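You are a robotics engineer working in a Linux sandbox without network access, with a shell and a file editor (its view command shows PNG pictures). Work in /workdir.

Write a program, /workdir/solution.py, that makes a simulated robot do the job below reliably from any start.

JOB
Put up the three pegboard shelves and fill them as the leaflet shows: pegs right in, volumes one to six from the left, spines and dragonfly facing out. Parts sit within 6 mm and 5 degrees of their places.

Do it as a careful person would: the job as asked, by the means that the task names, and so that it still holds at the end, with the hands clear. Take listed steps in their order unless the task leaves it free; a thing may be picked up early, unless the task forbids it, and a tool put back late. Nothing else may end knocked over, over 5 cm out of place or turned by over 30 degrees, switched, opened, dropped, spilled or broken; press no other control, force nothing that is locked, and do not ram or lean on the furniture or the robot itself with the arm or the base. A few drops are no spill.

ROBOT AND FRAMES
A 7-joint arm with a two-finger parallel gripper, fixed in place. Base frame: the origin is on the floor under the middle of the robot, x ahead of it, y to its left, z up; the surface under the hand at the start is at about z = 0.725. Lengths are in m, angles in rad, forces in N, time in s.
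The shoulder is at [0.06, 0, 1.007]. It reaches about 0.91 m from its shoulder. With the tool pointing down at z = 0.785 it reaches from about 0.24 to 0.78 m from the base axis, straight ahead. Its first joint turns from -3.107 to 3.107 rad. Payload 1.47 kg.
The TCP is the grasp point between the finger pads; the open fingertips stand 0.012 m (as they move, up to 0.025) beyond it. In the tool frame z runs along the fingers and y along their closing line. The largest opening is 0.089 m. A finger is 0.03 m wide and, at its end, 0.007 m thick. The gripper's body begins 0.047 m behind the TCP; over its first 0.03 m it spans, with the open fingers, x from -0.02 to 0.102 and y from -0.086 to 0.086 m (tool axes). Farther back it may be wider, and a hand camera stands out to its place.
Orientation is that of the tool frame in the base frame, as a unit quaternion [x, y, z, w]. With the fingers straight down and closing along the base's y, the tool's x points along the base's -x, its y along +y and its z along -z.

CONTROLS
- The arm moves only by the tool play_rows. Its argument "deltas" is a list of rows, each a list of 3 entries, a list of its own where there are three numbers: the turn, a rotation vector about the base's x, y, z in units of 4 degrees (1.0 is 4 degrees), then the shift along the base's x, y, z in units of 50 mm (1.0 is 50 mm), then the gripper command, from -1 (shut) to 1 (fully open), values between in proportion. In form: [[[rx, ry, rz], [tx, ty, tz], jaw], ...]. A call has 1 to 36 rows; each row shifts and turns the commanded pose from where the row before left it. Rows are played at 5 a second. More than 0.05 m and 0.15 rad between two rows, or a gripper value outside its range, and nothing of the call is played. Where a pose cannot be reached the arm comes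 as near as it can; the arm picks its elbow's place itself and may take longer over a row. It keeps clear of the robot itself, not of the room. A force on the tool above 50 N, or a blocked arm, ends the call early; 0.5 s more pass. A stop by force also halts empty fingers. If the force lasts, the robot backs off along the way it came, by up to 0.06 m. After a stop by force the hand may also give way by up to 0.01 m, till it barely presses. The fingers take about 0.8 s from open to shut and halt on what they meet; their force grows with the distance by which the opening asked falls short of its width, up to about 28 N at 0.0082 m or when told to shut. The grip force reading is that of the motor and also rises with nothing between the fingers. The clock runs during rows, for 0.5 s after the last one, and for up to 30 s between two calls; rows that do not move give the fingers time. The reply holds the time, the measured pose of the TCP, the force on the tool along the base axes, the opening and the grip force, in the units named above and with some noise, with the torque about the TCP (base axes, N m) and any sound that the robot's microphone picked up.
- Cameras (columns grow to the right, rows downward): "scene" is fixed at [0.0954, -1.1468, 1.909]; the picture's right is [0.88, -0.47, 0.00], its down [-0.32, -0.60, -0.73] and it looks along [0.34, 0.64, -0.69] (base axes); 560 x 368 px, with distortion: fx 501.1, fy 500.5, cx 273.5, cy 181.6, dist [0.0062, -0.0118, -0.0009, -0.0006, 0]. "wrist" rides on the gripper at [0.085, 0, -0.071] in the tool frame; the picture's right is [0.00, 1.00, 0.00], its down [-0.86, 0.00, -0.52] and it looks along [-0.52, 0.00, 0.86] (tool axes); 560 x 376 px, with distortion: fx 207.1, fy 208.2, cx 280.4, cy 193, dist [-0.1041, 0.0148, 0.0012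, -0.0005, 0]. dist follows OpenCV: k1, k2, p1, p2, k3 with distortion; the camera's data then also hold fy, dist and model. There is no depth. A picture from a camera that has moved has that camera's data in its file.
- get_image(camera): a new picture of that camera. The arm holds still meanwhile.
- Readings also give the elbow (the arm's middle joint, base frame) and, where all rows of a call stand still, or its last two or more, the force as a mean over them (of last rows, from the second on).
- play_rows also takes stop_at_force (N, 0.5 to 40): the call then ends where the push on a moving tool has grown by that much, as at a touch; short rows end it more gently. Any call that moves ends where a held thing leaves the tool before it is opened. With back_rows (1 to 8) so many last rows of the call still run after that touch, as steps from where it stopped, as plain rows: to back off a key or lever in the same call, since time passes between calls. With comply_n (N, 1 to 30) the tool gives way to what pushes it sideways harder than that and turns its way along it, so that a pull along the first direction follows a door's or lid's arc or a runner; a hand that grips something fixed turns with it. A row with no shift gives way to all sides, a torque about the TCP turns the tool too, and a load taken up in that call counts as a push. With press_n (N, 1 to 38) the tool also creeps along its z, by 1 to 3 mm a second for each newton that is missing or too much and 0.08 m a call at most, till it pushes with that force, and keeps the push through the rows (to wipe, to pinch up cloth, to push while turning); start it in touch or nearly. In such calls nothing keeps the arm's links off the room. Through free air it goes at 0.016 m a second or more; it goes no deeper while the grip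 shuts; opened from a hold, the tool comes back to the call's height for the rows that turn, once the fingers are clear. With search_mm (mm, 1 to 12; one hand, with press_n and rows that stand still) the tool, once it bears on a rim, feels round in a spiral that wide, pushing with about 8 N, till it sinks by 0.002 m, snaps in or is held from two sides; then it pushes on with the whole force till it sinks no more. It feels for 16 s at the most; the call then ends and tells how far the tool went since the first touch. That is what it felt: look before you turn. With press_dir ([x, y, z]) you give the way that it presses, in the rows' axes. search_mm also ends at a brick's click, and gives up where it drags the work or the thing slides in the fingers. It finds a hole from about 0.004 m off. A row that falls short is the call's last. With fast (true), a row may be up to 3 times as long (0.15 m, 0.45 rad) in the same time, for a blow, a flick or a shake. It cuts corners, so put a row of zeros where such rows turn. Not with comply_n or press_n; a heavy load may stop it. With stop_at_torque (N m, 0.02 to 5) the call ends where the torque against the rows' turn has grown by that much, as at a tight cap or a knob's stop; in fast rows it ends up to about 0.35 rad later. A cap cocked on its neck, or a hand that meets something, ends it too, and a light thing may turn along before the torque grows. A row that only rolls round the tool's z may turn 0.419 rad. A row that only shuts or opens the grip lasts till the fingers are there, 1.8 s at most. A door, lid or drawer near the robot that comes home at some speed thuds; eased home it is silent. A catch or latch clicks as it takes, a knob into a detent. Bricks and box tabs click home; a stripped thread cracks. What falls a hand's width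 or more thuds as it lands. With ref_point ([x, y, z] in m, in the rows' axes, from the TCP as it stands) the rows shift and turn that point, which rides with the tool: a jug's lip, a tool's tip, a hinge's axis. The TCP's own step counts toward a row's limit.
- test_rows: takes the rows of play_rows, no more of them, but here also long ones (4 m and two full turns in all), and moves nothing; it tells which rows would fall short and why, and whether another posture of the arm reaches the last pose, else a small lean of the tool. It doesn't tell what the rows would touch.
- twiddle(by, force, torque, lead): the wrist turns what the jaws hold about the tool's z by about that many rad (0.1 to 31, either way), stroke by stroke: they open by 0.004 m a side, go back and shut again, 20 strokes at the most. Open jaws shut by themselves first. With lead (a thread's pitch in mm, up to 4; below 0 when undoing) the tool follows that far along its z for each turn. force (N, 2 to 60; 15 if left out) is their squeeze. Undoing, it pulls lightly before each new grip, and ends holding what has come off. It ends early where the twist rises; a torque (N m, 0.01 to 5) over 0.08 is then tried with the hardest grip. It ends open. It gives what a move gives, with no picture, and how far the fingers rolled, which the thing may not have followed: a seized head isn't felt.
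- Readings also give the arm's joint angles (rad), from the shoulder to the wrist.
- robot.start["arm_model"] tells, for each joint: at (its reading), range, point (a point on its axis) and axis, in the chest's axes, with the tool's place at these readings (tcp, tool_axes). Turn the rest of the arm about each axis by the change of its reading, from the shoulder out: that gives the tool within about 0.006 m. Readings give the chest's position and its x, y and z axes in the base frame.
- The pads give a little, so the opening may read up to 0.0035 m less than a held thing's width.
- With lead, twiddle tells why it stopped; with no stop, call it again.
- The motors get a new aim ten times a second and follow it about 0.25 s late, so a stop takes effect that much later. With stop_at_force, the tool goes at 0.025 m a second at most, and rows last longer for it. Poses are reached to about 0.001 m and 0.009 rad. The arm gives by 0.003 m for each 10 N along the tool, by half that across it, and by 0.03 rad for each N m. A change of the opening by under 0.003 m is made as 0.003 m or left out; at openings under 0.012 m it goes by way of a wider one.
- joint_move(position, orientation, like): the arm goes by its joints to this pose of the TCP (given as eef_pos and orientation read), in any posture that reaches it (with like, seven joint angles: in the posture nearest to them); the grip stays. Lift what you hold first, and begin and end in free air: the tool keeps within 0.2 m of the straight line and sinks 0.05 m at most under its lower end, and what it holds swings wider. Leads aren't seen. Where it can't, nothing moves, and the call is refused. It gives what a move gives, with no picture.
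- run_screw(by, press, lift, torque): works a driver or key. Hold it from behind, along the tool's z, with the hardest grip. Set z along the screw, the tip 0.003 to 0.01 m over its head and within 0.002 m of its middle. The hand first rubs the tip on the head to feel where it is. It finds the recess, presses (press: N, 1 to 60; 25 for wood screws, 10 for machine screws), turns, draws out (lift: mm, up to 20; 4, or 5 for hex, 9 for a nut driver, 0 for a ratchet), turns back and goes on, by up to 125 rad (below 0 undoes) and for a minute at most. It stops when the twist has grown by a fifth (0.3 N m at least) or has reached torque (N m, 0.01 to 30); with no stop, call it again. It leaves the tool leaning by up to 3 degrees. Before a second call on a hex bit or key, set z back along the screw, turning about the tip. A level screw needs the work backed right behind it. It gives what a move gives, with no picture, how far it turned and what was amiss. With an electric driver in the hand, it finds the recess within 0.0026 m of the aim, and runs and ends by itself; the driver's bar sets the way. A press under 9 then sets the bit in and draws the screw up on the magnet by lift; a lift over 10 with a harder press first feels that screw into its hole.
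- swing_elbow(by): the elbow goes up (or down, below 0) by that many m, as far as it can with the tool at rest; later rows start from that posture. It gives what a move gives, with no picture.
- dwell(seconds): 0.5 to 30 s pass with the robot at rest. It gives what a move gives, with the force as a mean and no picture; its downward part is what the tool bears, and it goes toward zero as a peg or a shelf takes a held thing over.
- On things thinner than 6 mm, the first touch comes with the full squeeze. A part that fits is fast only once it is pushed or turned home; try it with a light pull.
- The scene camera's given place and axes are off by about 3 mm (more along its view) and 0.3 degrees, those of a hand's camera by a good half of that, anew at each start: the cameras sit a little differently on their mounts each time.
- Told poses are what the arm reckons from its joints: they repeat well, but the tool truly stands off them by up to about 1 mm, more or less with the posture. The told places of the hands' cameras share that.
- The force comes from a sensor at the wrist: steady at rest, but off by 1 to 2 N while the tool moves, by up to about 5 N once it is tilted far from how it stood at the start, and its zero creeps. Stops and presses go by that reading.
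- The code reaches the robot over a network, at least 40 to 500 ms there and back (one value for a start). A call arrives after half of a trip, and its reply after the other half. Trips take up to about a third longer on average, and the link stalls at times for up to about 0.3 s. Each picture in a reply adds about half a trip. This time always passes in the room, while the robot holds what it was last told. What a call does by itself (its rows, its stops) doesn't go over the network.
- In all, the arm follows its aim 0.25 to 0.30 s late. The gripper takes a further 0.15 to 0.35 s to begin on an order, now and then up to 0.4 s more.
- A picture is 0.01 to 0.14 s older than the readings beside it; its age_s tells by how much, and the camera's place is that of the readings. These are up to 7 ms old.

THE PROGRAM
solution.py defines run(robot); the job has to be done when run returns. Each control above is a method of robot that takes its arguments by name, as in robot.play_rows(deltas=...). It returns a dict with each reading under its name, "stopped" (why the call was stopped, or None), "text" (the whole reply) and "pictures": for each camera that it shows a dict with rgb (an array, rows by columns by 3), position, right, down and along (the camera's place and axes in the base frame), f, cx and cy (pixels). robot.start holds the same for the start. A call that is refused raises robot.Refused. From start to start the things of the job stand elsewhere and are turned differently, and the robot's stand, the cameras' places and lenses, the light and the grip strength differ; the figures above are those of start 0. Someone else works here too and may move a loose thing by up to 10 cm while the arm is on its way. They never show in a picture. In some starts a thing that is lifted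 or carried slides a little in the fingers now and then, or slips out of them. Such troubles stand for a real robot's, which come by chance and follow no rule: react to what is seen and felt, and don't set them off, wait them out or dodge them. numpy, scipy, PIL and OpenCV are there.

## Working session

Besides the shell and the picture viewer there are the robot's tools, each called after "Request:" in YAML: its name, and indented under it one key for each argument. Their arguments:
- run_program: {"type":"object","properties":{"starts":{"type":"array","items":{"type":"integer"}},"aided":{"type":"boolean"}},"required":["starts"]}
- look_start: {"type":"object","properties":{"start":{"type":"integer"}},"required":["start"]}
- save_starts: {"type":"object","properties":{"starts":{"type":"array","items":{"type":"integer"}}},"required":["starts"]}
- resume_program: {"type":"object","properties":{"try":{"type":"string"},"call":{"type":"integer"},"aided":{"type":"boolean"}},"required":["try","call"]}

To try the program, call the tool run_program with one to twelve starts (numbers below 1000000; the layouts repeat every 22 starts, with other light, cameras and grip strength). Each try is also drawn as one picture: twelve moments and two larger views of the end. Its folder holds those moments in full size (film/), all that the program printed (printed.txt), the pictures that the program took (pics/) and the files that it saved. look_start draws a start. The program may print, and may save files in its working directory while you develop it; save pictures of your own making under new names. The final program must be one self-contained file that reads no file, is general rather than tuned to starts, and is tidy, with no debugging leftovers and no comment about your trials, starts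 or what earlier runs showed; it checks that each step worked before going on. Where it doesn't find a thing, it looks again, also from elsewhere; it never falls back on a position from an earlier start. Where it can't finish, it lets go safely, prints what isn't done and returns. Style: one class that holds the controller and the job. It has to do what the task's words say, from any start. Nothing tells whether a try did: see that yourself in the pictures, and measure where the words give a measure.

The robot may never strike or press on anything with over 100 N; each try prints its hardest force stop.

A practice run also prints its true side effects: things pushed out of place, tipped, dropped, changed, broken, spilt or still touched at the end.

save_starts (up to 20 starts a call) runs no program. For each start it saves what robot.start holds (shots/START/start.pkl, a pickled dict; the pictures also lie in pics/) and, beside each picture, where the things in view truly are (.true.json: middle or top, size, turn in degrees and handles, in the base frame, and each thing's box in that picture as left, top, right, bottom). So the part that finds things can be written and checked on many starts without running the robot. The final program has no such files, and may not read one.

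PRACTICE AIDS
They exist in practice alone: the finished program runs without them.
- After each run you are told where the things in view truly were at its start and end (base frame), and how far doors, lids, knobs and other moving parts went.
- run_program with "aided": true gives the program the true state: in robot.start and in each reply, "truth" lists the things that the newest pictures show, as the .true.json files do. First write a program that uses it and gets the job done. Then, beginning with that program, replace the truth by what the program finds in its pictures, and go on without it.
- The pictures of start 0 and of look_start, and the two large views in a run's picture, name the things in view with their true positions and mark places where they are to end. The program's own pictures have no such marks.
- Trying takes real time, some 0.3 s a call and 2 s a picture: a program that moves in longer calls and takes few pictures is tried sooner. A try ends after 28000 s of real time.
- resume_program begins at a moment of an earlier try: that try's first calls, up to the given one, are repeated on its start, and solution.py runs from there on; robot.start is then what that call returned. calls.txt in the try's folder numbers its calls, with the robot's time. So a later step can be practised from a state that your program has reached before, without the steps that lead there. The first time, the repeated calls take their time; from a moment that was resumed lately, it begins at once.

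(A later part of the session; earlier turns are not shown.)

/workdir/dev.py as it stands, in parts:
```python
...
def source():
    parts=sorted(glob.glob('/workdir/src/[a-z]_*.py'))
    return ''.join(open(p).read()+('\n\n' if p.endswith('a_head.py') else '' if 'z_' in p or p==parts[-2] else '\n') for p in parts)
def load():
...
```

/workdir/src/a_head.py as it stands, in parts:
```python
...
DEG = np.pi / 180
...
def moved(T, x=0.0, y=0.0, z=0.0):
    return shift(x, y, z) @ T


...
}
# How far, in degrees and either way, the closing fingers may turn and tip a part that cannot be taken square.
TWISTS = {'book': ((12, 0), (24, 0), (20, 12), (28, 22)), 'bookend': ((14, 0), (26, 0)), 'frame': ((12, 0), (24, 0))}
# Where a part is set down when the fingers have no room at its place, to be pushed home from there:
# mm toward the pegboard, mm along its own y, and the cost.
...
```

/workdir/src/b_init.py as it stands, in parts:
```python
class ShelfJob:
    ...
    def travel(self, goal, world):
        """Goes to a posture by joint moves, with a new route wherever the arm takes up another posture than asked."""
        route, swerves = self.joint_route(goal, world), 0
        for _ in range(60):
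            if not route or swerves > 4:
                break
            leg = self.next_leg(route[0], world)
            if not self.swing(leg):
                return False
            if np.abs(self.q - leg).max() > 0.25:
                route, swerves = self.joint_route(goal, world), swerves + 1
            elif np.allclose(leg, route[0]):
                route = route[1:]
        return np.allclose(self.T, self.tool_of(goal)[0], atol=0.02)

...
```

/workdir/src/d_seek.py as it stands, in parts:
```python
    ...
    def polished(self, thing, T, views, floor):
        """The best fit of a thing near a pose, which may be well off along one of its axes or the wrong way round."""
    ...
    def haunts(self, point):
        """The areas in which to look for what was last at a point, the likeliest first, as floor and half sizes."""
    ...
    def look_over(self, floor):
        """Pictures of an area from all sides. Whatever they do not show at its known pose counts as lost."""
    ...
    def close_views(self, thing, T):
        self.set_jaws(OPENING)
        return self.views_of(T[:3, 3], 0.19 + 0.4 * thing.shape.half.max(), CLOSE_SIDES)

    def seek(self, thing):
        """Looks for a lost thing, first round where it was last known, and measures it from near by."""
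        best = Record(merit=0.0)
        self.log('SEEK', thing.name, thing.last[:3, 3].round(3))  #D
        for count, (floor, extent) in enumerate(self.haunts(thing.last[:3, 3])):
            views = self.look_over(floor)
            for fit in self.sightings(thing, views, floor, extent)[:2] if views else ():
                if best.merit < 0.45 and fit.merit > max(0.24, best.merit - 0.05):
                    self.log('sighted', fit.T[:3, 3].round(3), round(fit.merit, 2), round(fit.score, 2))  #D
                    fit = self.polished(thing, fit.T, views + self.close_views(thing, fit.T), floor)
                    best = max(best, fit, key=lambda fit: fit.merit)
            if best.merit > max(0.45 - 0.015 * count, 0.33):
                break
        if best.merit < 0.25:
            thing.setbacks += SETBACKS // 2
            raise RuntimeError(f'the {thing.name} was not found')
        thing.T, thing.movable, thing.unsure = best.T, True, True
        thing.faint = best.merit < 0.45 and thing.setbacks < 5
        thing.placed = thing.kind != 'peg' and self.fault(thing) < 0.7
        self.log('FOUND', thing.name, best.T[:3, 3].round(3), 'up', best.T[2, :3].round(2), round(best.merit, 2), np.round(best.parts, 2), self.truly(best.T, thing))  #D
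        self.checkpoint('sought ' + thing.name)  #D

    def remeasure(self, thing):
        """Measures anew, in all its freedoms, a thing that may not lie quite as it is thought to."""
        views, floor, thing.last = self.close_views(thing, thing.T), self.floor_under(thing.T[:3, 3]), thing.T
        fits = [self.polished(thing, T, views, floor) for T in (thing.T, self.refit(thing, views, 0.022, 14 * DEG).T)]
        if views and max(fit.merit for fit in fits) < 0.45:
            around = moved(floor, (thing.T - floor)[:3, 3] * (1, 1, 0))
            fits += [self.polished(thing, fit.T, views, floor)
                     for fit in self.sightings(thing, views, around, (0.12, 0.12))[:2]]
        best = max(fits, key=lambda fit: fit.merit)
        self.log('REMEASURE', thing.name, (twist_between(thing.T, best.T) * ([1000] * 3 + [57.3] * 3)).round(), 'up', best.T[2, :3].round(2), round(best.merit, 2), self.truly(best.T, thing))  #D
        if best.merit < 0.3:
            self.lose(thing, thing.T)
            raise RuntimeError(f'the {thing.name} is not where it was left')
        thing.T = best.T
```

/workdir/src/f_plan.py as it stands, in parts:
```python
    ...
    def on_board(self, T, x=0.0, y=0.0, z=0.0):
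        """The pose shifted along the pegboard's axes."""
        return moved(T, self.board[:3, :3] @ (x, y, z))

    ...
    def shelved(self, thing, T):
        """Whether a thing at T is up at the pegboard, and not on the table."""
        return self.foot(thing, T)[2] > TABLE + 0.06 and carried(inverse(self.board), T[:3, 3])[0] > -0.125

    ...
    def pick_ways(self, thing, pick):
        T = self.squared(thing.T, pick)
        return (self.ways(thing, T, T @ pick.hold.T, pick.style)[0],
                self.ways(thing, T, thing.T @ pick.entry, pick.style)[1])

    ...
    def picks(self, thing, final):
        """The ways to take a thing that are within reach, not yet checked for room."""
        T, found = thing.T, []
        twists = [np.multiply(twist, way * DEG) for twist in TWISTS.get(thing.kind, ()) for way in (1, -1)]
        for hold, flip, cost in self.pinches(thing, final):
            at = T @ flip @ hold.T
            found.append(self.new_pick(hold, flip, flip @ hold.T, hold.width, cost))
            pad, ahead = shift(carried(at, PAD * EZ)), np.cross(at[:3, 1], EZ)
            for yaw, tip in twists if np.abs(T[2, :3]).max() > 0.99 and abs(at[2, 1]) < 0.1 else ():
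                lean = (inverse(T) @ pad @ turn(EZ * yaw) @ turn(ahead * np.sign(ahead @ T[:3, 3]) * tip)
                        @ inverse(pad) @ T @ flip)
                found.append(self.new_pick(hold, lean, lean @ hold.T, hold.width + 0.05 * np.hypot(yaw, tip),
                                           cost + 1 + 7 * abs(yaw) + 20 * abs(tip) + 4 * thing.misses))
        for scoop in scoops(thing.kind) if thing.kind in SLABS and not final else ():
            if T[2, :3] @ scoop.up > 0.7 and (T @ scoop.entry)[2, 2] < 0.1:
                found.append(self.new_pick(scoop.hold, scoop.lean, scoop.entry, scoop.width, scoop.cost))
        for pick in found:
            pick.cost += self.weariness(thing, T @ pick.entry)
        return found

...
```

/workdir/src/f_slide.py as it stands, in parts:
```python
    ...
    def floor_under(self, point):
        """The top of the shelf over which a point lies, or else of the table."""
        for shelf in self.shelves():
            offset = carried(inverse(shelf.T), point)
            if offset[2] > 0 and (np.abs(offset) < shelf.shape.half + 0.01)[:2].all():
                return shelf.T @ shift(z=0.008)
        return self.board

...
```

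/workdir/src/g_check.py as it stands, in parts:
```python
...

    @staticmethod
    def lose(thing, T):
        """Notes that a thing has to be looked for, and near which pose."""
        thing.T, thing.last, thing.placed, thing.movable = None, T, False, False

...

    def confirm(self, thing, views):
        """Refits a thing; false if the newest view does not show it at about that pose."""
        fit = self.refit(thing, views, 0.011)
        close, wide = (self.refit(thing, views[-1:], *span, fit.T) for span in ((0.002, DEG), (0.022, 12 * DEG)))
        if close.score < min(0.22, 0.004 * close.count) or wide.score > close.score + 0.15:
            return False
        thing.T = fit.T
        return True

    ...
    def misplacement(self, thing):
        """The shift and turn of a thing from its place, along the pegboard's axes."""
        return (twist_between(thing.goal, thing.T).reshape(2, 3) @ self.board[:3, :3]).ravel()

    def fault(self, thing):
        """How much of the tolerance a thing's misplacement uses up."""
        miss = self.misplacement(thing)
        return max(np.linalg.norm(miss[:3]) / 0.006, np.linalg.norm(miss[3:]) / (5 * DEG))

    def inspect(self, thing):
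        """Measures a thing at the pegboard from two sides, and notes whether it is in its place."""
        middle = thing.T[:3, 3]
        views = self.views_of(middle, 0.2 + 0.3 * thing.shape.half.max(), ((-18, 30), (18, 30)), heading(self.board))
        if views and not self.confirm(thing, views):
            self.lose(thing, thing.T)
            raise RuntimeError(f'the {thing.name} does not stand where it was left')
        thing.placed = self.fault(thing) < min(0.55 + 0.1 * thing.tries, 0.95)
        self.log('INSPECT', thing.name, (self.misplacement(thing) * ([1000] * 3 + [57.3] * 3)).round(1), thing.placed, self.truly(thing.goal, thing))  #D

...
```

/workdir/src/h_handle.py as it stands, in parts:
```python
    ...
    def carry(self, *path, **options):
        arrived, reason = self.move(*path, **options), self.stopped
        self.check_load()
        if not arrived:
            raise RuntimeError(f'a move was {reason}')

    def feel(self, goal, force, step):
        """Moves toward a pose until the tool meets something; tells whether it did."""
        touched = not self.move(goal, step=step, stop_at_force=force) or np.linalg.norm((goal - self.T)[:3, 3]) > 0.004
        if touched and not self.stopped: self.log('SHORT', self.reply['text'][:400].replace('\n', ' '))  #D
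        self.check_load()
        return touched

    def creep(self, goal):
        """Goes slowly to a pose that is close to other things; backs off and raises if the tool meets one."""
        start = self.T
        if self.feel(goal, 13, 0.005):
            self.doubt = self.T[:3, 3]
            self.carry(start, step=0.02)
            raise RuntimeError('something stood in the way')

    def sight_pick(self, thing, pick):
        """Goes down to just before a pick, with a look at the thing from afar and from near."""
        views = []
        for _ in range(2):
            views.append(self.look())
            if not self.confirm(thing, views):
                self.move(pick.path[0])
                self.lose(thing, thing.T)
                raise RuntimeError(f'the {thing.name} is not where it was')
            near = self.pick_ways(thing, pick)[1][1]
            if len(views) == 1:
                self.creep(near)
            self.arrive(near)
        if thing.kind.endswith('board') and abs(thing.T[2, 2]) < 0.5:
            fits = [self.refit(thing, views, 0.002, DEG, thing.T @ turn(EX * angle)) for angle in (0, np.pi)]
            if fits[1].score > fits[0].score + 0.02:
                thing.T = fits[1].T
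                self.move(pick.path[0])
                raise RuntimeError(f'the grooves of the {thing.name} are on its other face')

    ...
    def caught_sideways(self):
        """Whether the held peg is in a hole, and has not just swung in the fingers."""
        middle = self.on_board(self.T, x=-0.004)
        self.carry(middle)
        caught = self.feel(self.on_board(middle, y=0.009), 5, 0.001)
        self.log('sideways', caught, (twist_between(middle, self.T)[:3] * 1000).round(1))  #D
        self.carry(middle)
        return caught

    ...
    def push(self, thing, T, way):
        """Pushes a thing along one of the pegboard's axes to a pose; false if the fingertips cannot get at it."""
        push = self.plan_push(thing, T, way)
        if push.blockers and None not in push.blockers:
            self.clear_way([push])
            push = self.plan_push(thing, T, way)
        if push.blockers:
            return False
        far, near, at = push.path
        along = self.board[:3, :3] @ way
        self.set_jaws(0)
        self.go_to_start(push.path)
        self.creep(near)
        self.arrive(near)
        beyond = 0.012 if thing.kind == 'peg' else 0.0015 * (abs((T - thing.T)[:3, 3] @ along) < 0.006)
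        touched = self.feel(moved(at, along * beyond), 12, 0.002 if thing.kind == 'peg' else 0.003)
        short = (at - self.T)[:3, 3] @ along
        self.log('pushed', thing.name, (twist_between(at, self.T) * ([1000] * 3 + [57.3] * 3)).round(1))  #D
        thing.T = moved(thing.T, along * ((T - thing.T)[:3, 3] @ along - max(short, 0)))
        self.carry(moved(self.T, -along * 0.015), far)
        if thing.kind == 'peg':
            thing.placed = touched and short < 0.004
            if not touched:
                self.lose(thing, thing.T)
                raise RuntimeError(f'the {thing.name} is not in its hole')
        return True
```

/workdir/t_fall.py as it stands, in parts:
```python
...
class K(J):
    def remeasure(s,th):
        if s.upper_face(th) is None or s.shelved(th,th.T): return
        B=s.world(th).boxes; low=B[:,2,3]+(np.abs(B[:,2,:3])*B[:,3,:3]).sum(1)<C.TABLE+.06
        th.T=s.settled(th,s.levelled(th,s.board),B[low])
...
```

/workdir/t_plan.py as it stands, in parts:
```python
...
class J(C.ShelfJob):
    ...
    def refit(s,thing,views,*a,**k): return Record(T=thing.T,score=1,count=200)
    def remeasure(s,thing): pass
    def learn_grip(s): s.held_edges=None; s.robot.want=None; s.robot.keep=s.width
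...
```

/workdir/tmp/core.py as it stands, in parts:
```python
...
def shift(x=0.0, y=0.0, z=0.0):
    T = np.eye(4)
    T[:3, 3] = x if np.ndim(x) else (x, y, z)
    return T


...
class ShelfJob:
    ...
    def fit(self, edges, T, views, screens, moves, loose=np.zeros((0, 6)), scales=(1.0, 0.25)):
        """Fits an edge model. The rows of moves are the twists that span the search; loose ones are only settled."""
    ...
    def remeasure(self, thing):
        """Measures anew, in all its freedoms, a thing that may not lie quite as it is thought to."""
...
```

```bash
cd /workdir && python - <<'E'
def sub(p,a,b):
    s=open('src/'+p).read(); assert s.count(a)==1,(p,a,s.count(a)); open('src/'+p,'w').write(s.replace(a,b))
sub('b_init.py','swerves > 4:','swerves > 2:')
sub('f_plan.py','''        T, found = thing.T, []
        twists = [np.multiply(twist, way * DEG) for twist in TWISTS.get(thing.kind, ()) for way in (1, -1)]
''','''        T, found = thing.T, []
        twists = [np.multiply(twist, way * DEG) for twist in TWISTS.get(thing.kind, ()) for way in (1, -1)
                  if thing.kind == 'book' or not final]
''')
sub('a_head.py','''# How far, in degrees and either way, the closing fingers may turn and tip a part that cannot be taken square.
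''','''# How far, in degrees and either way, the closing fingers may turn and tip a part that cannot be taken square.
# Only a book is thin enough to come square for sure, so the others are first set down again.
''')
sub('g_check.py','''        """How much of the tolerance a thing's misplacement uses up."""
        miss = self.misplacement(thing)
''','''        """How much of the tolerance a thing's misplacement uses up. A board cannot lie too deep."""
        miss = self.misplacement(thing)
        if thing.kind.endswith('board'):
            miss[0] = min(miss[0], 0)
''')
sub('g_check.py','''        if views and not self.confirm(thing, views):
            self.lose(thing, thing.T)
            raise RuntimeError(f'the {thing.name} does not stand where it was left')
        thing.placed = self.fault(thing) < min(0.55 + 0.1 * thing.tries, 0.95)
''','''        if views and not self.confirm(thing, views, 0.37):
            self.remeasure(thing)
        least = 0.8 if thing.kind.endswith('board') else 0.55
        thing.placed = self.fault(thing) < np.clip(0.55 + 0.1 * thing.tries, least, 0.95)
''')
sub('g_check.py','''    def confirm(self, thing, views):
        """Refits a thing; false if the newest view does not show it at about that pose."""''','''    def confirm(self, thing, views, least=0.0):
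        """Refits a thing; false if the fit is weak, or the newest view does not show it at about that pose."""''')
sub('g_check.py','''        if close.score < min(0.22, 0.004 * close.count) or wide.score > close.score + 0.15:''','''        if fit.score < least or close.score < min(0.22, 0.004 * close.count) or wide.score > close.score + 0.15:''')
sub('h_handle.py','''        """Goes down to just before a pick, with a look at the thing from afar and from near."""
        views = []
''','''        """Goes down to just before a pick, with a look from afar and from near; a board on its pegs shows too little."""
        if thing.kind.endswith('board') and self.shelved(thing, thing.T):
            return self.creep(self.pick_ways(thing, pick)[1][1])
        views = []
''')
sub('h_handle.py','''        self.carry(middle)
        return caught
''','''        self.carry(middle)
        if caught:
            self.feel(self.on_board(middle, x=0.006), 10, 0.002)
        return caught
''')
sub('h_handle.py','''        short = (at - self.T)[:3, 3] @ along
''','''        if touched and thing.kind == 'peg':
            self.feel(moved(at, along * beyond), 16, 0.001)
        short = (at - self.T)[:3, 3] @ along
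''')
E
grep -n "floor_under" src/*.py | cut -c1-150
```

```text
src/d_seek.py:211:        views, floor, thing.last = self.close_views(thing, thing.T), self.floor_under(thing.T[:3, 3]), thing.T
src/f_slide.py:6:    def floor_under(self, point):
src/f_slide.py:119:        floor, world = self.floor_under(thing.T[:3, 3]), self.world(thing)
src/j_job.py:131:                    and np.allclose(self.floor_under(thing.T[:3, 3]), shelf.T @ shift(z=0.008))]
```

```bash
cd /workdir && python - <<'E'
def sub(p,a,b):
    s=open('src/'+p).read(); assert s.count(a)==1,(p,a,s.count(a)); open('src/'+p,'w').write(s.replace(a,b))
sub('g_check.py','''            self.remeasure(thing)
        least = 0.8 if thing.kind.endswith('board') else 0.55
        thing.placed = self.fault(thing) < np.clip(0.55 + 0.1 * thing.tries, least, 0.95)
''','''            self.remeasure(thing, 0.37)
        thing.placed = self.in_place(thing)
''')
sub('g_check.py','''    def inspect(self, thing):''','''    def in_place(self, thing):
        """Whether a thing is well within the tolerance; less is asked of a board, which its grooves hold."""
        return self.fault(thing) < np.clip(0.55 + 0.1 * thing.tries, 0.8 * thing.kind.endswith('board'), 0.95)

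    def inspect(self, thing):''')
sub('f_slide.py','''    @staticmethod
    def upper_face(thing):''','''    def support(self, thing, T):
        """The plane that bears a thing at about a pose: the pegs for a board at its place, else a shelf or the table."""
        on_pegs = thing.kind.endswith('board') and np.linalg.norm((T - thing.goal)[:3, 3]) < 0.04
        return thing.goal @ shift(z=-0.008) if on_pegs else self.floor_under(T[:3, 3])

    @staticmethod
    def upper_face(thing):''')
sub('d_seek.py','''        for count, (floor, extent) in enumerate(self.haunts(thing.last[:3, 3])):
            views = self.look_over(floor)
''','''        if thing.kind.endswith('board') and np.linalg.norm((thing.last - thing.goal)[:3, 3]) < 0.1:
            best = self.polished(thing, thing.goal, self.close_views(thing, thing.goal), self.support(thing, thing.goal))
        for count, (floor, extent) in enumerate(self.haunts(thing.last[:3, 3])):
            if best.merit > np.interp(count, (1, 9), (0.45, 0.33)):
                break
            views = self.look_over(floor)
''')
sub('d_seek.py','''            if best.merit > max(0.45 - 0.015 * count, 0.33):
                break
''','')
sub('d_seek.py','''        thing.T, thing.movable, thing.unsure = best.T, True, True
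        thing.faint = best.merit < 0.45 and thing.setbacks < 5
        thing.placed = thing.kind != 'peg' and self.fault(thing) < 0.7
''','''        thing.T, thing.unsure, thing.faint = best.T, True, best.merit < 0.45 and thing.setbacks < 5
        thing.placed = thing.kind != 'peg' and self.in_place(thing)
        thing.movable = not thing.placed
''')
sub('d_seek.py','''    def remeasure(self, thing):''','''    def remeasure(self, thing, least=0.3):''')
sub('d_seek.py','''self.close_views(thing, thing.T), self.floor_under(thing.T[:3, 3]), thing.T''','''self.close_views(thing, thing.T), self.support(thing, thing.T), thing.T''')
sub('d_seek.py','''        if best.merit < 0.3:
            self.lose(thing, thing.T)''','''        if best.merit < least:
            self.lose(thing, thing.T)''')
E
sed -i 's/def remeasure(s,thing): pass/def remeasure(s,thing,least=0): pass/' t_plan.py; sed -i 's/def remeasure(s,th):/def remeasure(s,th,least=0):/' t_fall.py; cat t_cover.py | head -40; ./ev.sh 032_start237 1120 1300 'learn|grip' 160 | head -20
```

```text
"""collects cover colours of books at all checkpoints, with true identity"""
from dev import *
import copy,functools
np.set_printoptions(suppress=True,linewidth=200)
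def pk(f):
    S=[]
    with open(f,'rb') as h:
        while True:
            try: S.append(pickle.load(h))
            except EOFError: return S
@functools.lru_cache(None)
def pics(run):
    fs=sorted(glob.glob(f'runs/{run}/pics/*.png'),key=lambda f:int(f.split('/')[-1].split('_')[0])); fs=[f for f in fs if '/000_' not in f]
    ts=np.array([float(l.split()[1]) for l in open(f'runs/{run}/calls.txt') if 'get_image' in l])[-len(fs):]
    return fs,ts,pk(f'runs/{run}/truths.pkl')
def restore(run,st):
    j=job(int(run.split('start')[1])); vars(j).update(copy.deepcopy(st)); j.masks={}; j.log=lambda *a:None
    for t in j.things: t.shape=C.KINDS[t.kind]
    return j
def views_between(j,run,t0,t1):
    fs,ts,tr=pics(run); tt=np.array([x[0] for x in tr])
    return [view(j,f,tr[np.abs(tt-t).argmin()][1]) for f,t in zip(fs,ts) if t0<=t<=t1]
NAMES=dict(blue=1,green=2,red=3,cream=4,teal=5,brown=6)
if __name__=='__main__':
  out=[]
  for run in sorted(r.split('/')[1] for r in glob.glob('runs/0[23]*/states.pkl') if int(r[5:8])>=25):
    S=pk(f'runs/{run}/states.pkl'); fs,ts,tr=pics(run)
    j=restore(run,S[0][2]); j.held=None
    vs=views_between(j,run,0,S[0][0])[4:19]
    own={}
    for b in j.things:
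        if b.kind=='book' and b.T is not None and b.T[2,2]>.9:
            near=sorted((v for v in vs if j.in_picture(v,j.project(v,b.T[:3,3]))),key=lambda v:np.linalg.norm(v.T[:3,3]-b.T[:3,3]))[:7]
            own[b.name]=j.looks_of('book',b.T,near,j.world(b).boxes[1:])
    if not own: continue
    white=np.nanmedian([o['body'] for o in own.values()],axis=0)
    for t,label,st in S:
        if 'volume' not in label or not (label.startswith('sought') or label.startswith('loose')): continue
        j=restore(run,st); b=j.named(label.split(' ',1)[1]); k=np.searchsorted(ts,t+0.05)
        vs=views_between(j,run,ts[k-3]-.01,ts[k-1]+.01)
1125.4 INSPECT left bookend [0.4 0 0 0 0 -0.8] True 
1125.4 plan volume 1 (- 4.1 [0.762 -0.041] '' [0.0 0.0 0.0] 'straight' [0.0 0.0 1.0] 0.016 [-43.0 0.0 34.0] [0.44 -0.55 -0.71])
1152.8 SLID volume 1 1 0.14 0.44 [4 0 -47 0 -3 -0] 
1154.8 SLID volume 1 1 0.11 0.45 [-6 0 -48 0 -4 -0] 
1154.8 SLID volume 1 2 0.12 0.44 [-7 0 -48 0 -5 -0] 
1172.5 released off [0.4 -0.9 2.6 -0.1 -0.3 -0.2]
1183.6 INSPECT volume 1 [11.5 -1.1 0 0 0 0.4]  
1183.6 plan volume 1 (- 2.3 [0.762 -0.041] '' [0.0 0.0 0.0] 'straight' [0.0 0.0 1.0] 0.016 [-40.0 0.0 46.0] [0.53 0.0 -0.85])
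1189.8 TROUBLE the volume 1 is not where it was 
1189.8 SEEK volume 1 [0.774 -0.042 0.893]
1210.7 sighted [0.734 -0.042 0.892] 0.56 0.53
1232.2 FOUND volume 1 [0.734 -0.042 0.892] up [0.03 0 1] 0.61 [1 0 -0.01 0 1] 
1250.6 pushed volume 1 [0.1 -0.2 0.3 0 0.5 0]
1259.8 INSPECT volume 1 [-1.3 -0.9 -0.9 0 0 0] True 
1259.8 plan volume 2 (- 10.8 [0.375 -0.119] 'aside' [0.0 0.0 -24.0] 'straight' [0.0 0.0 1.0] 0.037 [28.0 0.0 51.0] [-0.18 0.18 -0.97])
1285.4 SLID volume 2 1 0.55 0.69 [2 -1 -4 -3 -3 -1] 
```

```bash
cd /workdir && ls && wc -l src/*.py
```

```text
build.py
dev.py
ev.sh
fuse0.py
kin.py
leaf_stack.py
leaf_stack2.py
lg.sh
lib_explore.py
m2.py
meas1.py
meas2.py
meas3.py
mk_carries.py
mk_grips.py
mk_layouts.py
mk_seeks.py
mont.py
old
pics
plan_all.sh
plan_leaf.py
plan_look.py
plot.py
resume.py
runs
shots
solution.py
src
start0
t_arm.py
t_be.py
t_be2.py
t_cal.py
t_cal2.py
t_clip.py
t_cov.py
t_cover.py
t_cover2.py
t_dbg.py
t_dbg2.py
t_dbg3.py
t_det.py
t_edge.py
t_faces.py
t_faces2.py
t_fall.py
t_fall.sh
t_furn.py
t_grip.py
t_hook.py
t_insp.py
t_learn.py
t_leg.py
t_lint.py
t_noway.py
t_pick.py
t_pick2.py
t_pick3.py
t_plan.py
t_push.py
t_seek.py
t_seek.sh
t_seek2.py
t_seekv.py
t_shove.py
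t_stat.py
t_state.py
t_stray.py
t_stray2.py
t_track.py
t_track.sh
t_v2.py
t_why.py
t_why2.py
tmp
viz.py
x_drop.py
x_flat.py
x_legs.py
x_mu.py
x_tq.py
   511 src/a_head.py
   372 src/b_init.py
   201 src/c_vision.py
   132 src/d_search.py
   224 src/d_seek.py
   111 src/e_survey.py
   341 src/f_plan.py
   283 src/f_slide.py
   150 src/g_check.py
   261 src/h_handle.py
   196 src/j_job.py
    39 src/y_dev.py
     5 src/z_tail.py
  2826 total
```

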